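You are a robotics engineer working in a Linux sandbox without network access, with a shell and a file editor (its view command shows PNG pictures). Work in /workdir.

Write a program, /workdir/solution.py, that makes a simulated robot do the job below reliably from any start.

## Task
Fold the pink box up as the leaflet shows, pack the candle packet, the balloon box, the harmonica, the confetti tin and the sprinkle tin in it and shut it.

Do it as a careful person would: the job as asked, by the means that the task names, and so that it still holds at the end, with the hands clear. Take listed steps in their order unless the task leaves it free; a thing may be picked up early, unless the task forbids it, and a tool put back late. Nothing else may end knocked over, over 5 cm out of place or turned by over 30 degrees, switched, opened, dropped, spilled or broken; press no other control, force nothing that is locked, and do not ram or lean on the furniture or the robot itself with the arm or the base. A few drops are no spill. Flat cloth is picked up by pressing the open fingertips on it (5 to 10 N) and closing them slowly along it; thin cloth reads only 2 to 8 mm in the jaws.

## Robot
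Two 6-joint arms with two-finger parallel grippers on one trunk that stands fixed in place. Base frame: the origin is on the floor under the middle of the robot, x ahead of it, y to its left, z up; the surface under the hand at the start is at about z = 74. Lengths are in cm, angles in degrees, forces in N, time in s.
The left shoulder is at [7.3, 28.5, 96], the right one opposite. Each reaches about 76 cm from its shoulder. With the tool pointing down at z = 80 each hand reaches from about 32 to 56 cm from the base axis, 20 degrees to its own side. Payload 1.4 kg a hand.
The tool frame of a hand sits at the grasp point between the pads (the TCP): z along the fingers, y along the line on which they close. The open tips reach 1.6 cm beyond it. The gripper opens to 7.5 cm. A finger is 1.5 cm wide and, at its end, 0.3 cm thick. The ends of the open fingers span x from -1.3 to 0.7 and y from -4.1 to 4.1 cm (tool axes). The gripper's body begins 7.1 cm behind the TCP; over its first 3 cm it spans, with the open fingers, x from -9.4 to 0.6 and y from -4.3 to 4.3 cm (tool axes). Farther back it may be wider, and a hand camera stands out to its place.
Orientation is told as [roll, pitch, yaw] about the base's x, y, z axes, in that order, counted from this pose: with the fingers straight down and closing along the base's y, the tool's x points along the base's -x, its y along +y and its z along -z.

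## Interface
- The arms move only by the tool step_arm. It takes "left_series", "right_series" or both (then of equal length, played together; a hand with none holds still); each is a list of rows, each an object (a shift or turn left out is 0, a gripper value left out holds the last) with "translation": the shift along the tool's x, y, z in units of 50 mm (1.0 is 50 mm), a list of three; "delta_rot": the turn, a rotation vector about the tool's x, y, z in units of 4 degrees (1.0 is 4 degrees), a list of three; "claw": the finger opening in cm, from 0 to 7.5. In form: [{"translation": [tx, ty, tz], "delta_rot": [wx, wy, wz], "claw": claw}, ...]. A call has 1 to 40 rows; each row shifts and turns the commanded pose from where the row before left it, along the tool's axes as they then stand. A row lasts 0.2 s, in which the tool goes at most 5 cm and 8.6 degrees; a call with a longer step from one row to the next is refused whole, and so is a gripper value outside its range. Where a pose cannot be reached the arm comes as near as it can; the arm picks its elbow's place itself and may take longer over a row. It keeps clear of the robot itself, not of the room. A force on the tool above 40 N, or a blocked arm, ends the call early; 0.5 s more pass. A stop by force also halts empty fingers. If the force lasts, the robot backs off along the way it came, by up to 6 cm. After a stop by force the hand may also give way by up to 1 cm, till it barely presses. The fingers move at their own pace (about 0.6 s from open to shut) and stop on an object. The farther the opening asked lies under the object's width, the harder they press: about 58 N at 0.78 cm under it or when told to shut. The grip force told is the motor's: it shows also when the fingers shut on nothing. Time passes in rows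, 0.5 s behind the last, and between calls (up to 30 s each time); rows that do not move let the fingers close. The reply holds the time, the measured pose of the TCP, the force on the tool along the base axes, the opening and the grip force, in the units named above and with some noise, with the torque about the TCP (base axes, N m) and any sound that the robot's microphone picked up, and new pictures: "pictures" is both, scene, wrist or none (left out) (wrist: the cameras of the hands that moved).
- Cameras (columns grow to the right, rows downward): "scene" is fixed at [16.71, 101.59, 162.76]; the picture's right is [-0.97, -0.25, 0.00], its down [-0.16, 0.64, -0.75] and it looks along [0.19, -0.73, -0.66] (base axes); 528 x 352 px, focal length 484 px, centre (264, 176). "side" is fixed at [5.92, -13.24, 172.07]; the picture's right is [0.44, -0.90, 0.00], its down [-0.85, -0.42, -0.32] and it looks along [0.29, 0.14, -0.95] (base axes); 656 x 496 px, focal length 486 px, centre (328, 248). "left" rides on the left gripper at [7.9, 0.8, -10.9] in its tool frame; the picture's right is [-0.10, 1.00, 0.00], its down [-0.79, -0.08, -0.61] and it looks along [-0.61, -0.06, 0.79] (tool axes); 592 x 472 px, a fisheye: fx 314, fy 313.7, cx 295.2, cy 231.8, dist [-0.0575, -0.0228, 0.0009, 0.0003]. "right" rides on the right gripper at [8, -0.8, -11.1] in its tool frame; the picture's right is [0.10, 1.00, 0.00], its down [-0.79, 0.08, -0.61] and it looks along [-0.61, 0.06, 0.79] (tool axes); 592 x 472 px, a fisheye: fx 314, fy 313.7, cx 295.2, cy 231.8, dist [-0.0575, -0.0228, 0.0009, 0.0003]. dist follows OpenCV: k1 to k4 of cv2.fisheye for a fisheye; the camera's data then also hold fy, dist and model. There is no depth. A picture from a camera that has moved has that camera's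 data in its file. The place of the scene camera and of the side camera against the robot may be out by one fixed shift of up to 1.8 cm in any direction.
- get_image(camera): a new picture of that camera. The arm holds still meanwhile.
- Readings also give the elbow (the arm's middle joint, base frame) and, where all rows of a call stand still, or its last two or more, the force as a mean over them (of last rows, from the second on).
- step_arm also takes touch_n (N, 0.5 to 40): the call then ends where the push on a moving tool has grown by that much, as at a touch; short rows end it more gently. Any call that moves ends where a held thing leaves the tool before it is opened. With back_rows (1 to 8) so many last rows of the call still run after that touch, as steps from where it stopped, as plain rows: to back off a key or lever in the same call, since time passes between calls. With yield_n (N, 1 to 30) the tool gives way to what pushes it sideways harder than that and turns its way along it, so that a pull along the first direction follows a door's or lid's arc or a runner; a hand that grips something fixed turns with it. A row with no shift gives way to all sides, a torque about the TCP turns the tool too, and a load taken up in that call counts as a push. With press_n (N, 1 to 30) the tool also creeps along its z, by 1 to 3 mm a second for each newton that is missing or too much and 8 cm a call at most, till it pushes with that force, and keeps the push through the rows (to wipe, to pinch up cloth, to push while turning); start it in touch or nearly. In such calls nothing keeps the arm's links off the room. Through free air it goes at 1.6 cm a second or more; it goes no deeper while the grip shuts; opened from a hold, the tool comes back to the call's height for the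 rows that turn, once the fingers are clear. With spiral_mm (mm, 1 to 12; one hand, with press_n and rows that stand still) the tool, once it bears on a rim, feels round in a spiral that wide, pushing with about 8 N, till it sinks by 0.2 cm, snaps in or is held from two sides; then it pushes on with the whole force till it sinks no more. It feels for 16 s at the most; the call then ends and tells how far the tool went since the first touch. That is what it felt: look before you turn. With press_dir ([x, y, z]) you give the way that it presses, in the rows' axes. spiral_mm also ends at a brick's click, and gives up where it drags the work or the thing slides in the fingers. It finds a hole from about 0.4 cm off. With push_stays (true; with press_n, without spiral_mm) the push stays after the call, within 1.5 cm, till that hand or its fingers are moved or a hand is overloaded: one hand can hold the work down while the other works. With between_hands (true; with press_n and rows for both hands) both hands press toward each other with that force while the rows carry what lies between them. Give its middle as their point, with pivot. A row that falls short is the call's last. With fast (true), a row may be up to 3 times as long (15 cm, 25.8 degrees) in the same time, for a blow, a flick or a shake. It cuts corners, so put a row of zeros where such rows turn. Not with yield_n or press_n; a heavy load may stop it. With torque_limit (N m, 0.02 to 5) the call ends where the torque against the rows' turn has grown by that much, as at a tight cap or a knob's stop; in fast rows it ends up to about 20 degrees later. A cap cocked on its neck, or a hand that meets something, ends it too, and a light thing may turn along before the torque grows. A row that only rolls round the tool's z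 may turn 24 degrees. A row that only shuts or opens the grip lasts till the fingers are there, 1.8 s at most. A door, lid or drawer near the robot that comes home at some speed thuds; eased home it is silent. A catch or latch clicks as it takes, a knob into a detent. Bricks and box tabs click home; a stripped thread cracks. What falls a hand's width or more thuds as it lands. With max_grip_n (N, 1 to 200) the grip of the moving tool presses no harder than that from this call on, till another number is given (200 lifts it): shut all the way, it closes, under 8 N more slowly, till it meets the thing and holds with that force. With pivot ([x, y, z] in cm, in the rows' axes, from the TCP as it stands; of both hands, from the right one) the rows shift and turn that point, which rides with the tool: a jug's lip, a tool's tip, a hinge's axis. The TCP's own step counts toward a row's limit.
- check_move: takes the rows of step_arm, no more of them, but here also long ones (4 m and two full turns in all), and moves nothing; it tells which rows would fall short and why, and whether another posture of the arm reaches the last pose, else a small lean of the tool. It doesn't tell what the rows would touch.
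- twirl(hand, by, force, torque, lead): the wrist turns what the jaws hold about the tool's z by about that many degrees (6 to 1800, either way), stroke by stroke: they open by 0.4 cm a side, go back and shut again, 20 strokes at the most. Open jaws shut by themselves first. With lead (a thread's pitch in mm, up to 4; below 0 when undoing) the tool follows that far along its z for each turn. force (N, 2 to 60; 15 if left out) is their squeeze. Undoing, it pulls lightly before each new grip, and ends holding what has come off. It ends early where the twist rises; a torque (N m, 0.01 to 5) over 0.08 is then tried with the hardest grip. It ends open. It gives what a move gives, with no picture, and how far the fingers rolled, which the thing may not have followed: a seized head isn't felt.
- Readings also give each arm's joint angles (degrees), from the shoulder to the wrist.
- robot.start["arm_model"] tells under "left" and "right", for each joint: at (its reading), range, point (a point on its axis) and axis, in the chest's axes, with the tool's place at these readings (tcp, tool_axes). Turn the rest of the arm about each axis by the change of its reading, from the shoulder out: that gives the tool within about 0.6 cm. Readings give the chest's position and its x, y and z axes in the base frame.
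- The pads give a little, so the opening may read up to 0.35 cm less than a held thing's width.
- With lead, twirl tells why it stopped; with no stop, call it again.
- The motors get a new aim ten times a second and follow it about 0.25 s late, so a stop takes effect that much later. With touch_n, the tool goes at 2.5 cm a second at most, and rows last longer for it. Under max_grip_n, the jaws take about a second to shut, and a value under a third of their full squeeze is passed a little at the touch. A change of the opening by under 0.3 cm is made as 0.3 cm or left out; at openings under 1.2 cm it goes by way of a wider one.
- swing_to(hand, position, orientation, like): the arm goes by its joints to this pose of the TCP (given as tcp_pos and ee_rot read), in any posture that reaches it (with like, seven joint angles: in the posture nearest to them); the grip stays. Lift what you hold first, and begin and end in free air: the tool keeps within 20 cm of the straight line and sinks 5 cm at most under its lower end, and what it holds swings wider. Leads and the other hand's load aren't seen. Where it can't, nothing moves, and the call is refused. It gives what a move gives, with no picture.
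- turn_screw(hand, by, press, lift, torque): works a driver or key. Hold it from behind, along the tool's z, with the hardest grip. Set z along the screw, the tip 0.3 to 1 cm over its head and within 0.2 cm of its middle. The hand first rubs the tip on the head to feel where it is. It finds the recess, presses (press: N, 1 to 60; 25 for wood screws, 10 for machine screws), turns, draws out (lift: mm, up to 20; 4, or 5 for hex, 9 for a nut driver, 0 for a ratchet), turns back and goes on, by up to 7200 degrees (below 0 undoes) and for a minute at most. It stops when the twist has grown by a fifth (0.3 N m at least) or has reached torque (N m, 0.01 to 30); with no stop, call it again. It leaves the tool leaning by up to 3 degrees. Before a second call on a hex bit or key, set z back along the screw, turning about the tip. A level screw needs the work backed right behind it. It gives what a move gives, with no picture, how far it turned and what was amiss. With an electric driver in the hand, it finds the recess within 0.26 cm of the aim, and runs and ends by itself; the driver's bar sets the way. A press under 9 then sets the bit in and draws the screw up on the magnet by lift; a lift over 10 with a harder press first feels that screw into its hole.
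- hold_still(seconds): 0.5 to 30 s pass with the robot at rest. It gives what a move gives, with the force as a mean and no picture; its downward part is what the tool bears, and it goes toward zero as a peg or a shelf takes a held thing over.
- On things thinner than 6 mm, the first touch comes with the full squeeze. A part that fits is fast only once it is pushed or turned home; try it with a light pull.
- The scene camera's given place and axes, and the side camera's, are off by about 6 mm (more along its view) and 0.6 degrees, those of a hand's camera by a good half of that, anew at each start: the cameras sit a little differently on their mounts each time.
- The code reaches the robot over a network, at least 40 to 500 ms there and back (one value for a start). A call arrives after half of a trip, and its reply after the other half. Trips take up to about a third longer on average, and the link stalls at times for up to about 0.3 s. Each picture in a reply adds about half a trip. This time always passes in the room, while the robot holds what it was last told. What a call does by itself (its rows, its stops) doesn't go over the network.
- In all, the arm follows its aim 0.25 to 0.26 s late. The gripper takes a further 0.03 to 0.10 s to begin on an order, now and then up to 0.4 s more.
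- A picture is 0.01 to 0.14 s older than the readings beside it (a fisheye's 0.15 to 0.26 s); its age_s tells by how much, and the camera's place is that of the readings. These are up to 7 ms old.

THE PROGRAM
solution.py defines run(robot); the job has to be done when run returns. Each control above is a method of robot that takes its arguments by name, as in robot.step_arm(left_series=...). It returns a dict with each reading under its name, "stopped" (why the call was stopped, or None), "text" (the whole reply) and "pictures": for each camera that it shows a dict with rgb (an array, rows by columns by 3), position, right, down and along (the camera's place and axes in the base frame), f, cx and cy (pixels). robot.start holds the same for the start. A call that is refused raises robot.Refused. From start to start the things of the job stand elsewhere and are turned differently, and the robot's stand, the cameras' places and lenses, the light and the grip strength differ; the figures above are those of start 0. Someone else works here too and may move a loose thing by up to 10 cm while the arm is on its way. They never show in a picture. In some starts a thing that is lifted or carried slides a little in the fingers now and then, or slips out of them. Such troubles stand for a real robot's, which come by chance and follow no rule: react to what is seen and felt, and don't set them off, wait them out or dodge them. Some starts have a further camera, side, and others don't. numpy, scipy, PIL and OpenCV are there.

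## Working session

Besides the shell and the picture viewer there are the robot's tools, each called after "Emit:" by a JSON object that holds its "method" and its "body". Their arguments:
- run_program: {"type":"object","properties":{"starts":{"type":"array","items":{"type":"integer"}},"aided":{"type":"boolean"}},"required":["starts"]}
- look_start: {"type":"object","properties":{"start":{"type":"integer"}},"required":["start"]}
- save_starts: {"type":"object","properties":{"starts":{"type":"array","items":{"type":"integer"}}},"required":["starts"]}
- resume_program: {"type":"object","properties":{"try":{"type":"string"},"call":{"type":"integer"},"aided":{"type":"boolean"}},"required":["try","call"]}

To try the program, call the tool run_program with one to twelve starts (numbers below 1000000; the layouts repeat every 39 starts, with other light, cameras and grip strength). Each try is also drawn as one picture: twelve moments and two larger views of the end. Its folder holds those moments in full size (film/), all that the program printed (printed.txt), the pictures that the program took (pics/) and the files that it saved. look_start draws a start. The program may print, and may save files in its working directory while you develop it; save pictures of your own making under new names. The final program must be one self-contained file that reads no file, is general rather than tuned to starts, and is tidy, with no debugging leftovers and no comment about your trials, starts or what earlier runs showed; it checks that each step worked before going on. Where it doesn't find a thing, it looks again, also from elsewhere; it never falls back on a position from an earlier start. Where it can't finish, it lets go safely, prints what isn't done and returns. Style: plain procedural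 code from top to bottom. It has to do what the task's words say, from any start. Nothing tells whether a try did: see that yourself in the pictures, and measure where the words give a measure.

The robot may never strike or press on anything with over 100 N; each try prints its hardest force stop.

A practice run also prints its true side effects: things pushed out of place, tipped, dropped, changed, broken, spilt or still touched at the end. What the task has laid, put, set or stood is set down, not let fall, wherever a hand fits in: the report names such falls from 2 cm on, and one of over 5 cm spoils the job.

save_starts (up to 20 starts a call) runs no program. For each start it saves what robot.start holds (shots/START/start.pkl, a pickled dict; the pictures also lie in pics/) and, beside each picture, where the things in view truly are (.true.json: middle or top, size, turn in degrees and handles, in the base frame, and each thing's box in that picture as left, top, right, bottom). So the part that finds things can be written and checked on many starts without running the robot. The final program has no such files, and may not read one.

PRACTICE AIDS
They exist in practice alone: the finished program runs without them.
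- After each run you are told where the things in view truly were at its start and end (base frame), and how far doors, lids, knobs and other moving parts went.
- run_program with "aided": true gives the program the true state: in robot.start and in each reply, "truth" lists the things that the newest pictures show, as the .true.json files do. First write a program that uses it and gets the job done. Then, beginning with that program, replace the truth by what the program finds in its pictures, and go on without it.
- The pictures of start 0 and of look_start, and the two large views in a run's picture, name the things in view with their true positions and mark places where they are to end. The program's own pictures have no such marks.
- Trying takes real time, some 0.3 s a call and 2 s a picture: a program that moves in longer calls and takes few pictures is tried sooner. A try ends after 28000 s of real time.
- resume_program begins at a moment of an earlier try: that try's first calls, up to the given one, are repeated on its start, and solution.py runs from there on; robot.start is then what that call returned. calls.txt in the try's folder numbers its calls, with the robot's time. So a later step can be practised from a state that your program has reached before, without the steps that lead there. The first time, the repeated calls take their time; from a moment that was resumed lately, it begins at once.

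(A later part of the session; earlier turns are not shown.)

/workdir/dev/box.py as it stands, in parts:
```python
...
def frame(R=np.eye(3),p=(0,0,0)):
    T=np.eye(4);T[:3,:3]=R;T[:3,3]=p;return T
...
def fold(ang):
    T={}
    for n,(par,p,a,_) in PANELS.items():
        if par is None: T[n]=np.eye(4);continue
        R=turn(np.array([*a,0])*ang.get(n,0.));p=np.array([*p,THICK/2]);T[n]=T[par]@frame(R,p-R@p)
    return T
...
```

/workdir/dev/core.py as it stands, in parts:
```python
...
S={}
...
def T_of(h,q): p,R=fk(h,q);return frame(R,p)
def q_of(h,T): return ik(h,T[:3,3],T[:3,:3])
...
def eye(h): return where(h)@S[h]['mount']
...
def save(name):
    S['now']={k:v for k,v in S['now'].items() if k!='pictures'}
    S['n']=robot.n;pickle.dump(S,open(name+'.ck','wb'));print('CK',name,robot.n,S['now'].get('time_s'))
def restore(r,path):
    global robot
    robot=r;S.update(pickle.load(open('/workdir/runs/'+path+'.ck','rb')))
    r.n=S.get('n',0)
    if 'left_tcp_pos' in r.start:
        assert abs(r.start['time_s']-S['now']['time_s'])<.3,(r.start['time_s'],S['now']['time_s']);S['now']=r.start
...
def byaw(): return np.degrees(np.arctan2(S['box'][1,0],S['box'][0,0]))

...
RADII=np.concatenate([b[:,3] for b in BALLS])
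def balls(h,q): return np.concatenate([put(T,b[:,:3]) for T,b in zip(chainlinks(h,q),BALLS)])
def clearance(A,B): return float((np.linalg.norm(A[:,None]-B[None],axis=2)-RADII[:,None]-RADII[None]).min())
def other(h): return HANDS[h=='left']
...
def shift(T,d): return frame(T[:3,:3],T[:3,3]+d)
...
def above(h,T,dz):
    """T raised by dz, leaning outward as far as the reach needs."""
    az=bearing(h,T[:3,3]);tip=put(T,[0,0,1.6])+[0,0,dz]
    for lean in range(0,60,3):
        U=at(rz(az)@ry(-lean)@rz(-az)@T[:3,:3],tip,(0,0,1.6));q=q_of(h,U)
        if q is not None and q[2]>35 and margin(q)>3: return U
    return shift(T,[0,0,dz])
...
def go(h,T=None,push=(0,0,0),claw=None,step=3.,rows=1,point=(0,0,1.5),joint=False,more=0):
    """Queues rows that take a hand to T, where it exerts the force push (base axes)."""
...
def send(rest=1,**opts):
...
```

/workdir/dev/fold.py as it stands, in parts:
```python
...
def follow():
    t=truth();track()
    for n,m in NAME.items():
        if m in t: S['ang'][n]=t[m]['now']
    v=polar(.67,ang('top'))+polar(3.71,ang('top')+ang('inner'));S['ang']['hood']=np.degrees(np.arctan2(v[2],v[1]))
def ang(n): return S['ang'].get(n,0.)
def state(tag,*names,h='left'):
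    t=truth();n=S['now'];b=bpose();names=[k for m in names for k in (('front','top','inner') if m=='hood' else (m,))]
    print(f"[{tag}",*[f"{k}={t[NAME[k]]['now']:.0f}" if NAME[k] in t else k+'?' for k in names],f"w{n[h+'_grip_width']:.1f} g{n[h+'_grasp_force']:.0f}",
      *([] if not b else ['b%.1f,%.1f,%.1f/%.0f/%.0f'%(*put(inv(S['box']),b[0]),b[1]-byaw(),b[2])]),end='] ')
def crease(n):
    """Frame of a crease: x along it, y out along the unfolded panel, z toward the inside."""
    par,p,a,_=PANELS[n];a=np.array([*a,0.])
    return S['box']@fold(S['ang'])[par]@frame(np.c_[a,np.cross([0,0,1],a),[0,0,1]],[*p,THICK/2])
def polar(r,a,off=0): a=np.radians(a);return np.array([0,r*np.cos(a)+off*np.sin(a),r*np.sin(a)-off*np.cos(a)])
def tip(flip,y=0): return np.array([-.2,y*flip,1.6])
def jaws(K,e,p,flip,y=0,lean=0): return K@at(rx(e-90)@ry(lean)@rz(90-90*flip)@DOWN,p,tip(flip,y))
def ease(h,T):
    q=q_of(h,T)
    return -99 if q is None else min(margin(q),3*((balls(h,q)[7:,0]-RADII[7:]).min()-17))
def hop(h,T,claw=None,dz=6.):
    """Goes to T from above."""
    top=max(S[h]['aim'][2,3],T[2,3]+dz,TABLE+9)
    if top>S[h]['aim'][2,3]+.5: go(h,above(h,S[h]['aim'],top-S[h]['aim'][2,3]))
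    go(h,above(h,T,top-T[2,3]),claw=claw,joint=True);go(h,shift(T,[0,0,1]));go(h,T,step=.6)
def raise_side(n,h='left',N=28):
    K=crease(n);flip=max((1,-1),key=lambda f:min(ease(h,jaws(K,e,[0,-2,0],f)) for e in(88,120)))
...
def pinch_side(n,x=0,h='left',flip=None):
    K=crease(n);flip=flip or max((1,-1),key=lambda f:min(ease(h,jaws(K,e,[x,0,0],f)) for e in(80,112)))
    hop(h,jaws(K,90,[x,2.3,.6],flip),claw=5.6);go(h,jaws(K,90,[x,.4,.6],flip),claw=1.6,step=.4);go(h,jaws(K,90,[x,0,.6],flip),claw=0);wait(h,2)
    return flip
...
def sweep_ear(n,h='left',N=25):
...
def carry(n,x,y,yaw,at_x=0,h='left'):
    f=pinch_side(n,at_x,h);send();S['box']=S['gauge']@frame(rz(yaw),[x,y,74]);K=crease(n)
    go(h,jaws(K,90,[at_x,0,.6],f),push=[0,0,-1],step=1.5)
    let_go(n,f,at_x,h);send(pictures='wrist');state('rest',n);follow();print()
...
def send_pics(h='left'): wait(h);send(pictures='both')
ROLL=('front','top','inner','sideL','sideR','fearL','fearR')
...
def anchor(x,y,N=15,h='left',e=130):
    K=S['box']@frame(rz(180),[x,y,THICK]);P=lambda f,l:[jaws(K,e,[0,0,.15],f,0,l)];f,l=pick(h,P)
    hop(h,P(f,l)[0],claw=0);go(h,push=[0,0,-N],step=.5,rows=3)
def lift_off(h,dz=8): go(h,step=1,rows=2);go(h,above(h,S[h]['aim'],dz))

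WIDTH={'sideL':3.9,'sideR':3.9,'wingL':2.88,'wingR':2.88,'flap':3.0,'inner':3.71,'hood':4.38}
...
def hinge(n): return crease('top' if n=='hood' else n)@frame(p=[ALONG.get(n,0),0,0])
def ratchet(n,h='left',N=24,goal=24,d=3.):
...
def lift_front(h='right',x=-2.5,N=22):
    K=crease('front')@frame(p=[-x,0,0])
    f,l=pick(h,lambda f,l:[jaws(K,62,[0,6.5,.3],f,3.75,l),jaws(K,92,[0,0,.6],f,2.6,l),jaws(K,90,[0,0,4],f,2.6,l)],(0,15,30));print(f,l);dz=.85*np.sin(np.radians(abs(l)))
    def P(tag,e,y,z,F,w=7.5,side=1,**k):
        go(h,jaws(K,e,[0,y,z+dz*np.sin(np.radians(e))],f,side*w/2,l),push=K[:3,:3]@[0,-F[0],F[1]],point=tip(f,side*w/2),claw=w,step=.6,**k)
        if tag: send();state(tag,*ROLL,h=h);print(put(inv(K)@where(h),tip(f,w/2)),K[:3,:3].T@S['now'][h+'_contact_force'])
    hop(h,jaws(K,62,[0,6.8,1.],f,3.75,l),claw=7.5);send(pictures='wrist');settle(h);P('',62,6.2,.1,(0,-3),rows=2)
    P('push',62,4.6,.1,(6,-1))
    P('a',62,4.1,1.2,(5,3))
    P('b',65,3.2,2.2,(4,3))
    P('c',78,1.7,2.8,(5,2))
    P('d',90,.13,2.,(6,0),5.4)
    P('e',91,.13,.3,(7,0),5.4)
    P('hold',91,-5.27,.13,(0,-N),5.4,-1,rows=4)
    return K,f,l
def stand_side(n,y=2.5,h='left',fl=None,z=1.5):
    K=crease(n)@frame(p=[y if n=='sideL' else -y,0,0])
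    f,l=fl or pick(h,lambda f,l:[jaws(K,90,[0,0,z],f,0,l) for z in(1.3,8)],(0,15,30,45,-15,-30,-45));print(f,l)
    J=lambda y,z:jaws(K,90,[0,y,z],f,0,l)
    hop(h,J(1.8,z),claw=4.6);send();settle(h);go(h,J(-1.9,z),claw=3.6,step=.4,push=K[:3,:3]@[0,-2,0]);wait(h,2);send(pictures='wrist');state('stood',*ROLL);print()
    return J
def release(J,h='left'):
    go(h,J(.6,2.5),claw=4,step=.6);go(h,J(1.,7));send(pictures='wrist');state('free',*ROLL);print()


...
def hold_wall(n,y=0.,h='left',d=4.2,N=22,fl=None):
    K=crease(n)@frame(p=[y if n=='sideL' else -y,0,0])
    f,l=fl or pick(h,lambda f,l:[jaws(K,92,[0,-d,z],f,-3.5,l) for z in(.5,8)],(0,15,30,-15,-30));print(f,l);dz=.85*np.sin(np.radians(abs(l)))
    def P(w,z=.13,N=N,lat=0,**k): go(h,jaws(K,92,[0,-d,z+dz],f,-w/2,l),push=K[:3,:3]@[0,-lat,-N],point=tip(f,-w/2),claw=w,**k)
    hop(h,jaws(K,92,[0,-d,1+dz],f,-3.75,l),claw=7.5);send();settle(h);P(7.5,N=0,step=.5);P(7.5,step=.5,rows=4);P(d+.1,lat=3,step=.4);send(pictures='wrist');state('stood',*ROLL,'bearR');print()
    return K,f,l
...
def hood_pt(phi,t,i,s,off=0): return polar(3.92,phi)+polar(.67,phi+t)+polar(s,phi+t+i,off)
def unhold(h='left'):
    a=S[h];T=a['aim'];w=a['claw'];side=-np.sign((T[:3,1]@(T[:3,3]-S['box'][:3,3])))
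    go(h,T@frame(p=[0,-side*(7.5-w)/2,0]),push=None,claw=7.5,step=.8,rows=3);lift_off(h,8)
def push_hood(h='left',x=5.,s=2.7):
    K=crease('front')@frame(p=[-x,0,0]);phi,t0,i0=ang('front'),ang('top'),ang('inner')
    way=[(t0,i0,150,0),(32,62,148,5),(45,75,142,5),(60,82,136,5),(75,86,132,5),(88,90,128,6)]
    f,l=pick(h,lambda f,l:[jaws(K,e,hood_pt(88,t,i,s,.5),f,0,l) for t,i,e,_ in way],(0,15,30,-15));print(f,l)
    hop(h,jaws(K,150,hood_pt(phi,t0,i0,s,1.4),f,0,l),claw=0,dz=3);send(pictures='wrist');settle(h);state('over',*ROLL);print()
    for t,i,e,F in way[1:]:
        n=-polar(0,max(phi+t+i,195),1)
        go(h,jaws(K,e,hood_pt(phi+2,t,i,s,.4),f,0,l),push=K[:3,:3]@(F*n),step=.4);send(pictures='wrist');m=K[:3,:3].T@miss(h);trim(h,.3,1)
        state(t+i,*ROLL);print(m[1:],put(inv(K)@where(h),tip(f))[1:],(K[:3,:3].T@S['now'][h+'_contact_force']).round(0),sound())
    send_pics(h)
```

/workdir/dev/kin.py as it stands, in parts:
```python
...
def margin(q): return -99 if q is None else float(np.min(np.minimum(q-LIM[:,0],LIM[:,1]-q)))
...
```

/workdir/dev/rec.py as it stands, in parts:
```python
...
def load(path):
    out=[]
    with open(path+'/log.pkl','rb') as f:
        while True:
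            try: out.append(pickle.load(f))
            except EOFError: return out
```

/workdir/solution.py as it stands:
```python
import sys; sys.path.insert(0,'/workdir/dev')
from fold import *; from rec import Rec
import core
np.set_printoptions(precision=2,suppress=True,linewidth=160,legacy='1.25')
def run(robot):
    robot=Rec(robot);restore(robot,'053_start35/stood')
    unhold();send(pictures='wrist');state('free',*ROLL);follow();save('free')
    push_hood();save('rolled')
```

```bash
cd /workdir; cat > tmp/t.py <<'E'
import sys; sys.path.insert(0,'/workdir/dev')
from fold import *
np.set_printoptions(precision=1,suppress=True,linewidth=160,legacy='1.25')
S.update(pickle.load(open('/workdir/runs/053_start35/stood.ck','rb')))
print(S['box'][:3,3],byaw(),q_of('right',S['right']['aim']))
O=balls('right',q_of('right',S['right']['aim']))
way=[(17,42,150,0),(45,75,142,5),(60,82,136,5),(75,86,135,5),(88,90,132,6)]
for x in(5,6.5):
 K=crease('front')@frame(p=[-x,0,0])
 for f in(1,-1):
  for l in(-30,-15,0,15,30):
    out=[]
    for t,i,e,_ in way:
        q=q_of('left',jaws(K,e,hood_pt(86,t,i,2.7,.5),f,0,l))
        if q is None: out.append('--');continue
        b=balls('left',q);D=np.linalg.norm(b[:,None]-O[None],axis=2)-RADII[:,None]-RADII[None];k=np.unravel_index(D.argmin(),D.shape)
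        out.append('m%d c%.1f(%d,%d)'%(margin(q),D.min(),*k))
    print(x,f,l,*out)
E
python tmp/t.py
```

```text
[40.6 15.4 74. ] 1.4243943981536618 [ 54.8  60.2  65.7  35.9 114.2  49.2]
5 1 -30 m-27 c1.7(20,13) m-36 c1.3(13,13) m-43 c0.0(13,13) m-45 c-0.6(13,13) m-49 c-1.4(13,13)
5 1 -15 m-48 c0.5(20,13) m-53 c0.1(13,13) m-59 c-1.3(13,13) m-60 c-1.9(13,13) m-59 c-2.9(13,13)
5 1 0 m-47 c-0.8(15,13) m-49 c-1.1(15,13) m-46 c-2.2(13,15) m-45 c-2.9(13,15) m-43 c-3.5(13,15)
5 1 15 m-22 c-1.4(17,13) m-28 c-2.5(13,17) m-30 c-3.7(13,17) m-29 c-3.8(13,17) m-28 c-2.8(13,17)
5 1 30 m-7 c-2.6(11,17) m-14 c-3.6(15,17) m-17 c-3.6(15,17) m-17 c-2.7(17,15) m-17 c-3.0(11,17)
5 -1 -30 -- -- -- -- --
5 -1 -15 m14 c3.4(20,13) m19 c3.7(16,13) m21 c2.7(18,13) m23 c2.0(18,13) m24 c0.7(18,13)
5 -1 0 m28 c1.7(16,13) m36 c1.5(16,13) m42 c1.0(16,13) m43 c1.0(16,13) m47 c-0.1(18,17)
5 -1 15 m34 c-0.2(16,13) m41 c-0.4(16,13) m47 c-1.2(16,13) m49 c-1.2(16,13) m52 c-1.3(18,17)
5 -1 30 m42 c-1.6(16,13) m43 c-1.5(16,13) m44 c-2.2(16,13) m45 c-1.9(16,13) m46 c-1.7(16,15)
6.5 1 -30 m-27 c2.7(13,13) m-36 c2.1(13,13) m-43 c1.0(13,13) m-45 c0.6(13,13) m-49 c-0.0(13,13)
6.5 1 -15 m-47 c0.8(13,13) m-53 c0.1(13,13) m-58 c-1.2(13,13) m-60 c-1.8(13,13) m-60 c-2.7(13,13)
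6.5 1 0 m-48 c-0.6(15,13) m-49 c-0.9(13,15) m-47 c-2.3(13,15) m-46 c-2.9(13,15) m-44 c-3.5(13,15)
6.5 1 15 m-22 c-1.8(15,13) m-29 c-2.3(13,17) m-30 c-3.2(13,17) m-29 c-3.3(13,17) m-29 c-2.5(13,17)
6.5 1 30 m-7 c-3.1(15,15) m-15 c-3.3(13,17) m-18 c-2.4(11,17) m-18 c-2.5(7,7) m-18 c-3.1(7,7)
6.5 -1 -30 -- -- -- -- --
6.5 -1 -15 m7 c4.3(18,13) m13 c4.1(18,13) m15 c2.7(18,13) m17 c2.0(18,13) m18 c0.8(18,13)
6.5 -1 0 m28 c2.8(18,7) m36 c2.8(18,15) m42 c1.5(18,15) m43 c0.8(18,15) m46 c-0.4(18,15)
6.5 -1 15 m34 c0.8(16,13) m41 c0.6(16,13) m47 c-0.3(18,17) m49 c-0.9(18,17) m52 c-2.0(18,17)
6.5 -1 30 m45 c-1.4(16,13) m47 c-1.3(16,13) m48 c-1.9(16,13) m49 c-1.6(16,13) m50 c-1.4(16,13)
```

```bash
cd /workdir; python - <<'E'
s=open('dev/fold.py').read()
s=s.replace("way=[(t0,i0,150,0),(32,62,148,5),(45,75,142,5),(60,82,136,5),(75,86,132,5),(88,90,128,6)]","way=[(t0,i0,150,0),(32,62,148,5),(45,75,144,5),(60,82,141,5),(75,86,140,5),(88,90,139,6)]")
s=s.replace("    hop(h,jaws(K,150,hood_pt(phi,t0,i0,s,1.4),f,0,l),claw=0,dz=3);","    go(h,jaws(K,150,hood_pt(phi,t0,i0,s,1.4)+[0,-4,3],f,0,l),claw=0,joint=True);go(h,jaws(K,150,hood_pt(phi,t0,i0,s,1.4),f,0,l),step=1.5);")
s=s.replace("def push_hood(h='left',x=5.,","def push_hood(h='left',x=5.5,")
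open('dev/fold.py','w').write(s)
E
python tools/dry.py 2>&1 | grep -E '!!|Error|line|^-?1 '
```

```text
  !! call 1 {'table left': (-2.2, 2, 16)}
-1 -15
```

Emit:
{"method": "resume_program", "body": {"try": "053_start35", "call": 213, "aided": true}}

```text
start 35: the program ran to its end; ended at 656 s after 15 calls; force stops 0; side effects: bd box is still touched; bd box front is still touched; bd box inner is still touched; picture: runs/056_start35/film.png
truly, at the start (base frame, cm): pink box middle [40.7, 4.7, 74.1], turned 14.0 degrees; candle packet middle [32.0, -19.2, 74.8], turned -130.0 degrees; pink box inside top [40.6, 4.9, 74.3], turned 14.0 degrees; balloon box middle [42.7, -21.8, 74.9], turned 4.0 degrees; harmonica middle [38.5, -31.6, 74.8], turned -1.0 degrees; confetti tin middle [59.4, -16.5, 74.8], turned 159.0 degrees; sprinkle tin middle [50.8, -19.1, 74.9], turned -72.0 degrees; pink box left side middle [29.4, 1.9, 74.1], turned to 0.0 degrees (shut 90.0, open 0.0); pink box left back ear middle [27.4, 10.2, 74.1], turned to 0.0 degrees (shut 90.0, open 0.0); pink box left front ear middle [31.6, -6.6, 74.1], turned to 0.0 degrees (shut 90.0, open 0.0); pink box back wall middle [38.6, 13.1, 74.1], turned to -0.0 degrees (shut 90.0, open 0.0); pink box front wall middle [42.8, -3.7, 74.1], turned to -0.0 degrees (shut 90.0, open 0.0); pink box left lid wing middle [26.2, 18.6, 74.1], turned to 0.0 degrees (shut 90.0, open 0.0); pink box wall top middle [43.3, -5.9, 74.1], turned to -0.0 degrees (shut 90.0, open 0.0); pink box inner wall middle [43.9, -8.1, 74.1], turned to 0.0 degrees (shut 90.0, open 0.0); pink box lid middle [36.6, 20.9, 74.1], turned to -0.0 degrees (shut 90.0, open 0.0)
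truly, at the end (base frame, cm): pink box middle [41.0, 15.8, 74.1], turned 2.0 degrees; candle packet middle [32.0, -19.2, 74.8], turned -130.0 degrees; pink box inside top [40.9, 16.0, 74.3], turned 2.0 degrees; balloon box middle [42.7, -21.8, 74.9], turned 4.0 degrees; harmonica middle [38.5, -31.6, 74.8], turned -1.0 degrees; confetti tin middle [59.4, -16.5, 74.8], turned 159.0 degrees; sprinkle tin middle [50.8, -19.1, 74.9], turned -72.0 degrees; pink box front wall middle [41.2, 8.9, 76.1], turned to 83.7 degrees (shut 90.0, open 0.0); pink box inner wall middle [41.1, 10.8, 79.2], turned to 60.1 degrees (shut 90.0, open 0.0); pink box right front ear middle [49.3, 10.0, 76.8], turned to 94.4 degrees (shut 90.0, open 0.0); pink box wall top middle [41.2, 8.8, 78.4], turned to 21.4 degrees (shut 90.0, open 0.0); pink box left front ear middle [33.0, 9.4, 76.9], turned to 94.9 degrees (shut 90.0, open 0.0); pink box right side middle [51.3, 16.2, 76.0], turned to 68.3 degrees (shut 90.0, open 0.0); pink box left side middle [30.6, 15.5, 76.0], turned to 68.0 degrees (shut 90.0, open 0.0); pink box back wall middle [40.7, 24.4, 74.2], turned to 0.0 degrees (shut 90.0, open 0.0); pink box left back ear middle [32.2, 22.8, 76.7], turned to 63.6 degrees (shut 90.0, open 0.0)
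truly, parts that move: pink box left side turns from 90 (shut) to 0 (open) degrees: 0 at the start, 0 to 68 on the way, 68 at the end; pink box left back ear turns from 90 (shut) to 0 (open) degrees: 0 at the start, 0 to 63.6 on the way, 63.6 at the end; pink box left front ear turns from 90 (shut) to 0 (open) degrees: 0 at the start, 0 to 97.8 on the way, 94.9 at the end; pink box back wall turns from 90 (shut) to 0 (open) degrees: -0 at the start, -0 to -0 on the way, 0 at the end; pink box front wall turns from 90 (shut) to 0 (open) degrees: -0 at the start, -0 to 89.1 on the way, 83.7 at the end; pink box left lid wing turns from 90 (shut) to 0 (open) degrees: 0 at the start, 0 to 0 on the way, 0 at the end; pink box wall top turns from 90 (shut) to 0 (open) degrees: -0 at the start, -0 to 21.4 on the way, 21.4 at the end; pink box inner wall turns from 90 (shut) to 0 (open) degrees: 0 at the start, 0 to 61.9 on the way, 60.1 at the end
[free front=84 top=17 inner=42 sideL=65 sideR=66 fearL=87 fearR=87 w7.5 g0 b0.3,0.4,0.1/1/0] CK free 214 631.3
-1 -15
[over front=84 top=17 inner=42 sideL=65 sideR=66 fearL=87 fearR=87 w0.0 g37 b0.4,0.4,0.1/1/0] 
[94 front=89 top=14 inner=57 sideL=66 sideR=66 fearL=98 fearR=98 w0.0 g36 b0.4,0.4,0.1/1/0] [-0.96 -0.94] [-2.27  5.55] [-1.  2.  6.] []
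[120 front=84 top=17 inner=61 sideL=67 sideR=67 fearL=93 fearR=93 w0.0 g37 b0.4,0.4,0.1/1/0] [-0.86 -1.77] [-1.9   5.22] [ 0. -1. 11.] []
[142 front=84 top=18 inner=62 sideL=68 sideR=68 fearL=94 fearR=93 w0.0 g38 b0.5,0.4,0.1/1/0] [-1.42 -2.46] [-1.04  4.93] [ 2.  1. 10.] []
[161 front=84 top=20 inner=62 sideL=68 sideR=68 fearL=94 fearR=94 w0.0 g37 b0.5,0.4,0.1/1/0] [-1.79 -2.95] [-0.13  4.64] [ 0.  0. 12.] []
[178 front=84 top=21 inner=61 sideL=68 sideR=68 fearL=95 fearR=94 w0.0 g37 b0.5,0.4,0.1/1/0] [-2.28 -3.12] [0.98 4.25] [-1.  2. 11.] []
CK rolled 228 655.6
```

```bash
cd /workdir; ls runs/056_start35/pics; cat tools/mont.py; python tools/mont.py 3 0.75 $(ls runs/056_start35/pics/*left.png | sed -n '2p;3p;4p;6p') $(ls runs/056_start35/pics/*scene.png | tail -1) runs/056_start35/film/$(ls runs/056_start35/film | tail -1)
```

```text
276_left.json
276_left.png
277_left.json
277_left.png
278_left.json
278_left.png
281_left.json
281_left.png
283_left.json
283_left.png
285_left.json
285_left.png
287_left.json
287_left.png
289_left.json
289_left.png
291_left.json
291_left.png
291_scene.json
291_scene.png
import sys,glob,os
from PIL import Image,ImageDraw
def mont(files,cols,out='/workdir/tmp/a.png',scale=1.0,crop=None):
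    ims=[Image.open(f).convert('RGB') for f in files]
    if crop: ims=[i.crop(crop) for i in ims]
    ims=[i.resize((int(i.width*scale),int(i.height*scale)),Image.LANCZOS) for i in ims]
    w=max(i.width for i in ims);h=max(i.height for i in ims)
    W=Image.new('RGB',(w*cols,h*((len(ims)+cols-1)//cols)))
    for k,(i,f) in enumerate(zip(ims,files)):
        ImageDraw.Draw(i).text((3,3),os.path.basename(f),fill=(255,255,0));W.paste(i,(w*(k%cols),h*(k//cols)))
    W.save(out)
if __name__=='__main__':
    mont(sys.argv[3:],int(sys.argv[1]),scale=float(sys.argv[2]))
```

View /workdir/tmp/a.png

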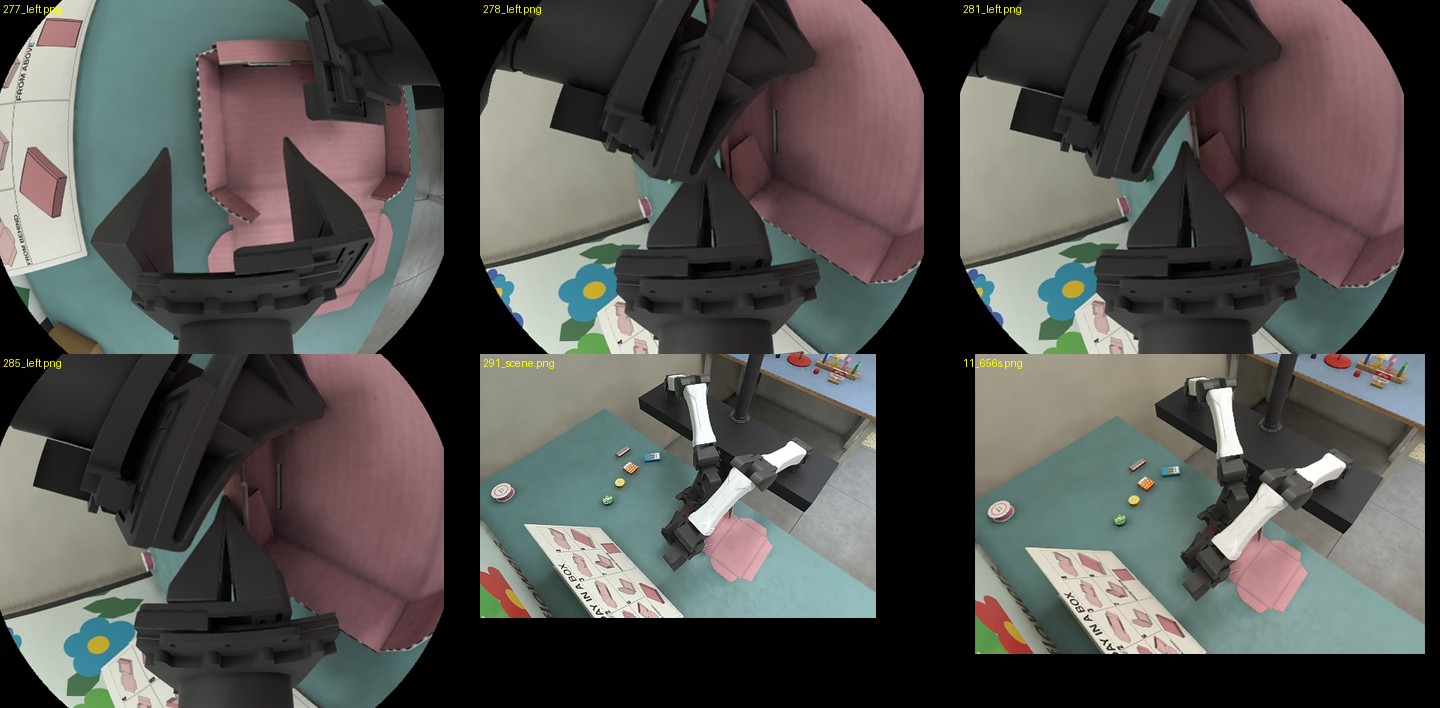

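```bash
cd /workdir
cat >> dev/fold.py <<'E'


def stroke(n,flip,peak,h='left',N=24,d=3.,most=34):
    W=WIDTH[n];K=hinge(n);th=ang(n);o=W*np.sin(np.radians(th));w=min(7.5,W+d+.7)
    def P(e,w,z=.07,N=N,lat=0,**k): go(h,jaws(K,e,[0,-d,z],flip,-w/2),push=K[:3,:3]@[0,-lat,-N],point=tip(flip,-w/2),claw=w,**k)
    def touch(a):
        v=polar(W,a)[1:]+[d-.3,-.27];D=np.linalg.norm(v)
        return np.degrees(np.arctan2(v[1],v[0])-np.arcsin(min(o/D,1))),np.sqrt(max(D*D-o*o,0))-.15
    top=max(a for a in np.arange(th,peak+.1,1.) if touch(a)[0]<=most)
    P(88,w,1.5,N=0,step=2);P(88,w,N=0,step=.5);P(88,w,step=.5,rows=4);P(88,d-.45+W*np.cos(np.radians(th)),step=.5,rows=2,lat=3)
    for a in np.linspace(th,top,5)[1:]: phi,w=touch(a);P(90+phi,w,step=.9,lat=4)
    send();state('top%d'%top,n,h=h)
    P(90+phi,7.5,step=.9,rows=4);P(90,7.5,1.5,N=0,step=1);send();state('open',n,h=h);print();follow();return top
E
cat > solution.py <<'E'
import sys; sys.path.insert(0,'/workdir/dev')
from fold import *; from rec import Rec
import core
np.set_printoptions(precision=2,suppress=True,linewidth=160,legacy='1.25')
def run(robot):
    robot=Rec(robot);restore(robot,'031_start35/sides');follow()
    sweep_ear('fearL',N=20);sweep_ear('fearR',N=20);save('ears')
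    carry('sideL',40,13,0);save('mid')
    f=ratchet('hood',goal=9,d=2.8);save('low')
    for k in range(4):
        if stroke('hood',f,110,d=2.9)>105: break
    send_pics();save('creased')
E
python tools/dry.py 2>&1 | grep -E '!!|Error|line'
```

```text
  File "/workdir/tools/dry.py", line 36, in <module>
  File "/workdir/solution.py", line 8, in run
  File "/workdir/dev/fold.py", line 71, in carry
  File "/workdir/dev/core.py", line 173, in go
    if margin(qb)<0: raise RuntimeError(f'{h} cannot reach {np.round(T[:3,3],1)} {qb}')
RuntimeError: left cannot reach [29.9 12.5 76.3] [ 28.7   22.35 134.08  23.57  90.   118.12]
```

```bash
cd /workdir; cat runs/042_start35/solution.py | tail -5;  cat runs/048_start35/solution.py | tail -4; python - <<'E'
s=open('dev/fold.py').read()
s=s.replace("""    f=pinch_side(n,at_x,h);send();S['box']=S['gauge']@frame(rz(yaw),[x,y,74]);K=crease(n)
""","""    B=S['gauge']@frame(rz(yaw),[x,y,74]);K=crease(n)
    f=max((1,-1),key=lambda f:min(ease(h,D@jaws(K,90,[at_x,0,0],f)) for D in(np.eye(4),B@inv(S['box']))))
    pinch_side(n,at_x,h,f);send();S['box']=B;K=crease(n)
""")
open('dev/fold.py','w').write(s)
E
python tools/dry.py 2>&1 | grep -E '!!|Error|line'
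```

```text
def run(robot):
    robot=Rec(robot);restore(robot,'040_start35/creep');follow()
    carry('sideL',40,15,0);save('mid')
    for n in('wingL','flap','inner'):
        ratchet(n);lift_off('left',3);send(pictures='wrist');follow();save(n)
np.set_printoptions(precision=2,suppress=True,linewidth=160,legacy='1.25')
def run(robot):
    robot=Rec(robot);restore(robot,'042_start35/mid');follow()
    ratchet('hood',goal=36,d=2.6);lift_off('left',3);send(pictures='wrist');follow();save('hood')
  File "/workdir/tools/dry.py", line 36, in <module>
  File "/workdir/solution.py", line 11, in run
  File "/workdir/dev/fold.py", line 249, in stroke
  File "/workdir/dev/fold.py", line 244, in P
  File "/workdir/dev/fold.py", line 21, in jaws
TypeError: unsupported operand type(s) for *: 'int' and 'NoneType'
```

```bash
cd /workdir; python - <<'E'
s=open('dev/fold.py').read()
s=s.replace("""send();state('open',n,h=h);print()


def overfold""","""send();state('open',n,h=h);print()
    follow();return flip


def overfold""")
open('dev/fold.py','w').write(s)
E
python tools/dry.py 2>&1 | grep -E '!!|Error|line'
```

```text
(no output)
```

Emit:
{"method": "resume_program", "body": {"try": "031_start35", "call": 113, "aided": true}}

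```text
start 35: the program crashed; ended at 271 s after 0 calls; force stops 1, the hardest at 40 N; side effects: none; picture: runs/057_start35/film.png
truly, at the start (base frame, cm): pink box middle [40.7, 4.7, 74.1], turned 14.0 degrees; candle packet middle [32.0, -19.2, 74.8], turned -130.0 degrees; pink box inside top [40.6, 4.9, 74.3], turned 14.0 degrees; balloon box middle [42.7, -21.8, 74.9], turned 4.0 degrees; harmonica middle [38.5, -31.6, 74.8], turned -1.0 degrees; confetti tin middle [59.4, -16.5, 74.8], turned 159.0 degrees; sprinkle tin middle [50.8, -19.1, 74.9], turned -72.0 degrees; pink box left side middle [29.4, 1.9, 74.1], turned to 0.0 degrees (shut 90.0, open 0.0); pink box left back ear middle [27.4, 10.2, 74.1], turned to 0.0 degrees (shut 90.0, open 0.0); pink box left front ear middle [31.6, -6.6, 74.1], turned to 0.0 degrees (shut 90.0, open 0.0); pink box back wall middle [38.6, 13.1, 74.1], turned to -0.0 degrees (shut 90.0, open 0.0); pink box front wall middle [42.8, -3.7, 74.1], turned to -0.0 degrees (shut 90.0, open 0.0); pink box left lid wing middle [26.2, 18.6, 74.1], turned to 0.0 degrees (shut 90.0, open 0.0); pink box wall top middle [43.3, -5.9, 74.1], turned to -0.0 degrees (shut 90.0, open 0.0); pink box inner wall middle [43.9, -8.1, 74.1], turned to 0.0 degrees (shut 90.0, open 0.0); pink box lid middle [36.6, 20.9, 74.1], turned to -0.0 degrees (shut 90.0, open 0.0)
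truly, at the end (base frame, cm): pink box middle [23.1, 30.1, 74.2], turned -25.0 degrees; candle packet middle [32.0, -19.2, 74.8], turned -130.0 degrees; pink box inside top [23.2, 30.3, 74.3], turned -25.0 degrees; balloon box middle [42.7, -21.8, 74.9], turned 4.0 degrees; harmonica middle [38.5, -31.6, 74.8], turned -1.0 degrees; confetti tin middle [59.4, -16.5, 74.8], turned 159.0 degrees; sprinkle tin middle [50.8, -19.1, 74.9], turned -72.0 degrees; pink box right back ear middle [37.0, 33.1, 75.1], turned to 0.3 degrees (shut 90.0, open 0.0); pink box right side middle [33.4, 25.3, 75.2], turned to 30.6 degrees (shut 90.0, open 0.0); pink box right lid wing middle [39.9, 41.0, 74.2], turned to 0.1 degrees (shut 90.0, open 0.0); pink box right front ear middle [29.7, 17.4, 75.1], turned to 0.1 degrees (shut 90.0, open 0.0); leaflet middle [79.0, 11.0, 87.3], turned -92.0 degrees; pink box back wall middle [26.8, 37.9, 74.2], turned to -0.0 degrees (shut 90.0, open 0.0); pink box lid middle [30.2, 45.3, 74.1], turned to 0.0 degrees (shut 90.0, open 0.0); pink box front wall middle [19.5, 22.3, 74.2], turned to 0.0 degrees (shut 90.0, open 0.0); pink box lid flap middle [33.4, 52.2, 74.2], turned to 0.0 degrees (shut 90.0, open 0.0)
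truly, parts that move: pink box left side turns from 90 (shut) to 0 (open) degrees: 0 at the start, 0 to 109.7 on the way, 56.3 at the end; pink box left back ear turns from 90 (shut) to 0 (open) degrees: 0 at the start, 0 to 0.1 on the way, 0.1 at the end; pink box left front ear turns from 90 (shut) to 0 (open) degrees: 0 at the start, 0 to 0 on the way, 0 at the end; pink box back wall turns from 90 (shut) to 0 (open) degrees: -0 at the start, -0 to 0.1 on the way, -0 at the end; pink box front wall turns from 90 (shut) to 0 (open) degrees: -0 at the start, -0 to 0.2 on the way, 0 at the end; pink box left lid wing turns from 90 (shut) to 0 (open) degrees: 0 at the start, 0 to 0.1 on the way, 0.1 at the end; pink box wall top turns from 90 (shut) to 0 (open) degrees: -0 at the start, -0 to -0 on the way, -0 at the end; pink box inner wall turns from 90 (shut) to 0 (open) degrees: 0 at the start, 0 to 0 on the way, 0 at the end
Traceback (most recent call last):
  File "solution.py", line 6, in run
    robot=Rec(robot);restore(robot,'031_start35/sides');follow()
                     ~~~~~~~^^^^^^^^^^^^^^^^^^^^^^^^^^^
  File "/workdir/dev/core.py", line 111, in restore
    assert abs(r.start['time_s']-S['now']['time_s'])<.3,(r.start['time_s'],S['now']['time_s']);S['now']=r.start
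           ^^^^^^^^^^^^^^^^^^^^^^^^^^^^^^^^^^^^^^^^^^^^
AssertionError: (270.6, 272.6)
```

```bash
cd /workdir; cut -c1-200 runs/031_start35/printed.txt | head -20; sed -n '86,116p' runs/031_start35/calls.txt | cut -c1-150; wc -l runs/057_start35/calls.txt; sed -n '86,116p' runs/057_start35/calls.txt | cut -c1-150; cat runs/031_start35/solution.py | tail -12
```

```text
[fold sideR=107 w0.3 g27 b-0.9,0.7,0.1/1/0] [rest sideR=56 w5.1 g0 b-1.2,0.7,0.2/1/0] 
CK sides 113 272.6
[in fearL=0 sideL=55 w7.4 g0 b0.2,0.5,0.1/1/0] [48 fearL=4 sideL=56 w6.2 g7 b0.4,1.0,0.2/3/0] [65 fearL=10 sideL=64 w5.0 g0 b-1.1,3.1,0.2/16/0] [85 fearL=44 sideL=71 w3.5 g0 b-1.1,3.0,0.2/16/0] [100 f
[in fearR=0 sideR=56 w7.5 g0 b0.3,0.4,0.1/1/0] [48 fearR=11 sideR=62 w6.0 g0 b0.3,0.4,0.1/1/0] [65 fearR=34 sideR=70 w5.0 g0 b0.3,0.4,0.1/1/0] [85 fearR=64 sideR=68 w3.5 g0 b0.3,0.4,0.1/1/0] [100 fear
[in bearR=0 sideR=56 w7.5 g0 b0.3,0.4,0.1/1/0] [48 bearR=11 sideR=64 w6.0 g0 b0.4,0.5,0.1/1/0] [65 bearR=34 sideR=73 w5.0 g0 b0.4,0.5,0.1/1/0] [85 bearR=69 sideR=68 w3.4 g0 b0.4,0.5,0.1/1/0] [100 bear
[100 bearR=93 sideR=59 w0.8 g0 b0.1,-0.1,0.2/-0/0] [out bearR=58 sideR=56 w6.0 g0 b0.1,-0.2,0.2/-0/0] 1
[in bearL=0 sideL=56 w7.5 g0 b0.3,0.4,0.1/1/0] [48 bearL=23 sideL=69 w6.0 g0 b0.2,0.5,0.1/1/0] [65 bearL=53 sideL=69 w4.9 g0 b0.2,0.5,0.1/1/0] [85 bearL=82 sideL=68 w3.5 g0 b0.2,0.5,0.1/-0/0] [100 bea
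CK ear 141 333.8
86 176.3 s step_arm
87 186.9 s hold_still
88 190.3 s step_arm
89 195.6 s step_arm
90 197.8 s step_arm
91 202.1 s step_arm
92 204.4 s step_arm
93 206.2 s step_arm
94 208.3 s step_arm
95 209.9 s step_arm
96 215.3 s step_arm
97 217.6 s step_arm
98 222.2 s step_arm
99 224.7 s step_arm
100 229.0 s step_arm
101 231.5 s step_arm
102 236.8 s step_arm
103 239.2 s step_arm
104 244.4 s step_arm
105 246.6 s step_arm
106 248.8 s step_arm
107 257.5 s step_arm
108 260.7 s step_arm
109 262.9 s step_arm
110 263.8 s swing_to
111 267.1 s step_arm
112 270.5 s step_arm
113 272.6 s step_arm
114 280.7 s step_arm
115 281.9 s step_arm
116 283.6 s step_arm
113 runs/057_start35/calls.txt
86 176.3 s step_arm
87 186.9 s hold_still
88 190.3 s step_arm
89 195.6 s step_arm
90 197.8 s step_arm
91 202.1 s step_arm
92 204.4 s step_arm
93 206.2 s step_arm
94 208.8 s step_arm
95 210.4 s step_arm
96 215.8 s step_arm
97 218.1 s step_arm
98 222.7 s step_arm
99 225.2 s step_arm
100 230.3 s step_arm
101 232.7 s step_arm
102 235.5 s step_arm
103 237.9 s step_arm
104 242.6 s step_arm
105 244.5 s step_arm
106 246.8 s step_arm
107 255.4 s step_arm
108 258.6 s step_arm
109 260.9 s step_arm
110 261.9 s swing_to
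111 265.2 s step_arm
112 268.6 s step_arm
113 270.6 s step_arm
import sys; sys.path.insert(0,'/workdir/dev')
from fold import *; from rec import Rec
import core
np.set_printoptions(precision=2,suppress=True,linewidth=160,legacy='1.25')
def run(robot):
    robot=Rec(robot);restore(robot,'030_start35/sides');follow()
    h='left';sync(h);S['ang'].update(sideL=56,sideR=54)
    carry('sideR',41,26,-7)
    save('sides')
    for n in('fearL','fearR','bearR','bearL'): sweep_ear(n,N=20)
    save('ear')
```

```bash
cd /workdir
cat > solution.py <<'E'
import sys; sys.path.insert(0,'/workdir/dev')
from fold import *; from rec import Rec
import core
np.set_printoptions(precision=2,suppress=True,linewidth=160,legacy='1.25')
def run(robot):
    robot=Rec(robot);restore(robot,'048_start35/hood');follow()
    K=hinge('hood');f=max((1,-1),key=lambda f:min(ease('left',jaws(K,e,[0,-2,0],f)) for e in(88,115)))
    for k in range(4):
        if stroke('hood',f,110,d=2.9)>105: break
    send_pics();save('creased')
E
python tools/dry.py 2>&1 | grep -E '!!|Error|line'
```

```text
(no output)
```

Emit:
{"method": "resume_program", "body": {"try": "048_start35", "call": 182, "aided": true}}

```text
start 35: the program ran to its end; ended at 575 s after 7 calls; force stops 0; side effects: none; picture: runs/058_start35/film.png
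truly, at the start (base frame, cm): pink box middle [40.7, 4.7, 74.1], turned 14.0 degrees; candle packet middle [32.0, -19.2, 74.8], turned -130.0 degrees; pink box inside top [40.6, 4.9, 74.3], turned 14.0 degrees; balloon box middle [42.7, -21.8, 74.9], turned 4.0 degrees; harmonica middle [38.5, -31.6, 74.8], turned -1.0 degrees; confetti tin middle [59.4, -16.5, 74.8], turned 159.0 degrees; sprinkle tin middle [50.8, -19.1, 74.9], turned -72.0 degrees; pink box left side middle [29.4, 1.9, 74.1], turned to 0.0 degrees (shut 90.0, open 0.0); pink box left back ear middle [27.4, 10.2, 74.1], turned to 0.0 degrees (shut 90.0, open 0.0); pink box left front ear middle [31.6, -6.6, 74.1], turned to 0.0 degrees (shut 90.0, open 0.0); pink box back wall middle [38.6, 13.1, 74.1], turned to -0.0 degrees (shut 90.0, open 0.0); pink box front wall middle [42.8, -3.7, 74.1], turned to -0.0 degrees (shut 90.0, open 0.0); pink box left lid wing middle [26.2, 18.6, 74.1], turned to 0.0 degrees (shut 90.0, open 0.0); pink box wall top middle [43.3, -5.9, 74.1], turned to -0.0 degrees (shut 90.0, open 0.0); pink box inner wall middle [43.9, -8.1, 74.1], turned to 0.0 degrees (shut 90.0, open 0.0); pink box lid middle [36.6, 20.9, 74.1], turned to -0.0 degrees (shut 90.0, open 0.0)
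truly, at the end (base frame, cm): pink box middle [40.3, 17.7, 74.2], turned 1.0 degrees; candle packet middle [32.0, -19.2, 74.8], turned -130.0 degrees; pink box inside top [40.3, 17.9, 74.3], turned 1.0 degrees; balloon box middle [42.7, -21.8, 74.9], turned 4.0 degrees; harmonica middle [38.5, -31.6, 74.8], turned -1.0 degrees; confetti tin middle [59.4, -16.5, 74.8], turned 159.0 degrees; sprinkle tin middle [50.8, -19.1, 74.9], turned -72.0 degrees; pink box inner wall middle [40.5, 5.7, 76.3], turned to 1.3 degrees (shut 90.0, open 0.0); pink box wall top middle [40.5, 7.0, 74.4], turned to 55.0 degrees (shut 90.0, open 0.0); pink box front wall middle [40.4, 9.1, 74.1], turned to 0.0 degrees (shut 90.0, open 0.0); pink box left front ear middle [31.4, 10.0, 76.9], turned to 60.2 degrees (shut 90.0, open 0.0); pink box right front ear middle [49.7, 10.1, 76.8], turned to 50.9 degrees (shut 90.0, open 0.0); pink box left side middle [29.5, 17.5, 75.8], turned to 54.8 degrees (shut 90.0, open 0.0); pink box right side middle [51.1, 17.9, 75.7], turned to 54.1 degrees (shut 90.0, open 0.0); pink box back wall middle [40.1, 26.4, 74.2], turned to -0.1 degrees (shut 90.0, open 0.0); pink box left back ear middle [31.0, 24.8, 76.9], turned to 66.0 degrees (shut 90.0, open 0.0)
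truly, parts that move: pink box left side turns from 90 (shut) to 0 (open) degrees: 0 at the start, 0 to 56.2 on the way, 54.8 at the end; pink box left back ear turns from 90 (shut) to 0 (open) degrees: 0 at the start, 0 to 66.1 on the way, 66 at the end; pink box left front ear turns from 90 (shut) to 0 (open) degrees: 0 at the start, 0 to 66.2 on the way, 60.2 at the end; pink box back wall turns from 90 (shut) to 0 (open) degrees: -0 at the start, -0.1 to -0 on the way, -0.1 at the end; pink box front wall turns from 90 (shut) to 0 (open) degrees: -0 at the start, -0 to 2.4 on the way, 0 at the end; pink box left lid wing turns from 90 (shut) to 0 (open) degrees: 0 at the start, 0 to 0 on the way, 0 at the end; pink box wall top turns from 90 (shut) to 0 (open) degrees: -0 at the start, -0 to 110.6 on the way, 55 at the end; pink box inner wall turns from 90 (shut) to 0 (open) degrees: 0 at the start, 0 to 12.8 on the way, 1.3 at the end
[top79 front=-0 top=66 inner=13 w4.8 g0 b0.4,0.4,0.2/1/0] [open front=0 top=30 inner=0 w7.5 g0 b0.2,1.2,0.2/1/0] 
[top96 front=0 top=91 inner=11 w3.7 g0 b0.4,0.2,0.2/1/0] [open front=0 top=44 inner=1 w7.5 g0 b0.3,1.0,0.2/-0/0] 
[top109 front=2 top=111 inner=3 w2.6 g6 b0.4,0.0,0.2/1/0] [open front=0 top=55 inner=1 w7.5 g0 b0.4,0.4,0.2/1/0] 
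CK creased 189 574.4
```

```bash
cd /workdir
cat runs/050_start35/solution.py | tail -6
python - <<'E'
s=open('dev/fold.py').read()
s=s.replace("way=[(t0,i0,150,0),(32,62,148,5),(45,75,144,5),(60,82,141,5),(75,86,140,5),(88,90,139,6)]","way=[(t0,i0,150,0),(70,10,149,4),(85,13,147,5),(90,35,144,5),(90,55,141,5),(90,72,140,5),(90,88,139,5)]")
s=s.replace("n=-polar(0,max(phi+t+i,195),1)","n=-polar(0,max(phi+t+i-10,180),1)")
open('dev/fold.py','w').write(s)
E
cat > solution.py <<'E'
import sys; sys.path.insert(0,'/workdir/dev')
from fold import *; from rec import Rec
import core
np.set_printoptions(precision=2,suppress=True,linewidth=160,legacy='1.25')
def run(robot):
    robot=Rec(robot);restore(robot,'058_start35/creased');follow()
    lift_off('left',5);send();carry('sideL',40,14.5,0);save('mid')
    anchor(1,3.5,22,e=125);send();lift_front();lift_off('left',8);send(pictures='wrist');follow();save('held')
    release(stand_side('sideL',3.5,fl=(1,45),z=2.))
    hold_wall('sideR',2.5,fl=(-1,-30));save('stood')
    unhold();send(pictures='wrist');state('free',*ROLL);follow();save('free')
E
python tools/dry.py 2>&1 | grep -E '!!|Error|line'
```

```text
def run(robot):
    robot=Rec(robot);restore(robot,'049_start35/creased');follow()
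    sync('right');anchor(1,3.5,22,e=125);send()
    lift_front(x=0);lift_off('left');send(pictures='both');state('alone',*ROLL);save('held')
    release(stand_side('sideL',3.5))
    J=stand_side('sideR');save('stood');release(J)
  !! call 17 {'arms': (-0.5, 2, 16)}
  !! call 19 {'table left': (-2.1, 2, 16)}
```

```bash
cd /workdir; sed -i "s/anchor(1,3.5,22,e=125);send();lift_front();/sync('right');anchor(1,3.5,22,e=125);send();lift_front(x=0);/; s/carry('sideL',40,14.5,0)/carry('sideL',40,15,0)/" solution.py; python tools/dry.py 2>&1 | grep -E '!!|Error|line'
```

```text
  !! call 17 {'arms': (-2.0, 6, 16)}
  !! call 18 {'arms': (-0.9, 14, 15)}
  !! call 19 {'table left': (-2.0, 2, 16), 'arms': (-0.6, 4, 16)}
```

```bash
cd /workdir; python tools/dry.py 2>&1 | grep -E '^-?1 |!!'; head -3 runs/050_start35/printed.txt | cut -c1-100
```

```text
-1 15
1 45
-1 -30
  !! call 17 {'arms': (-2.0, 6, 16)}
  !! call 18 {'arms': (-0.9, 14, 15)}
  !! call 19 {'table left': (-2.0, 2, 16), 'arms': (-0.6, 4, 16)}
-1 30
[push front=7 top=22 inner=54 sideL? sideR=54 fearL=60 fearR=51 w7.5 g0 b0.4,0.4,0.1/1/0] [0.39 3.94
[a front=15 top=23 inner=54 sideL? sideR=54 fearL=60 fearR=51 w7.5 g0 b0.4,0.4,0.2/1/0] [0.28 3.78 1
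```

```bash
cd /workdir; sed -i 's/jaws(K,90,\[0,0,4\],f,2.6,l)\],(0,15,30))/jaws(K,90,[0,0,4],f,2.6,l)],(30,))/' dev/fold.py; python tools/dry.py 2>&1 | grep -E '^-?1 |!!'
```

```text
-1 30
1 45
-1 -30
  !! call 17 {'arms': (-0.8, 3, 16)}
  !! call 19 {'table left': (-2.0, 2, 16)}
```

```bash
cd /workdir; python - <<'E'
s=open('dev/fold.py').read()
s=s.replace("""    go(h,above(h,T,top-T[2,3]),claw=claw,joint=True);go(h,shift(T,[0,0,1]));go(h,T,step=.6)
""","""    route(h,above(h,T,top-T[2,3]),claw);go(h,shift(T,[0,0,1]));go(h,T,step=.6)
def route(h,T,claw=None):
    \"\"\"Goes to T by the joints, bending the way round the other arm if need be.\"\"\"
    O=balls(other(h),q_of(other(h),S[other(h)]['aim']));a,b=q_of(h,S[h]['aim']),q_of(h,T);best=[]
    for aside in(0,4,8,12):
        bend=np.array([-aside*1.2,0,0,0,0,0]);way=[a+(b-a)*s+bend*min(1,3*s,3-3*s) for s in np.linspace(0,1,10)]
        best.append((min(2.5,*[clearance(balls(h,q),O) for q in way[1:-1]])-aside/100,aside,way))
    _,aside,way=max(best)
    for q in (way[3::3] if aside else way[-1:]): go(h,T_of(h,q),claw=claw,joint=True)
""")
open('dev/fold.py','w').write(s)
E
python tools/dry.py 2>&1 | grep -E '^-?1 |!!|Error'
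```

```text
-1 30
1 45
-1 -30
  !! call 19 {'table left': (-2.0, 2, 16)}
```

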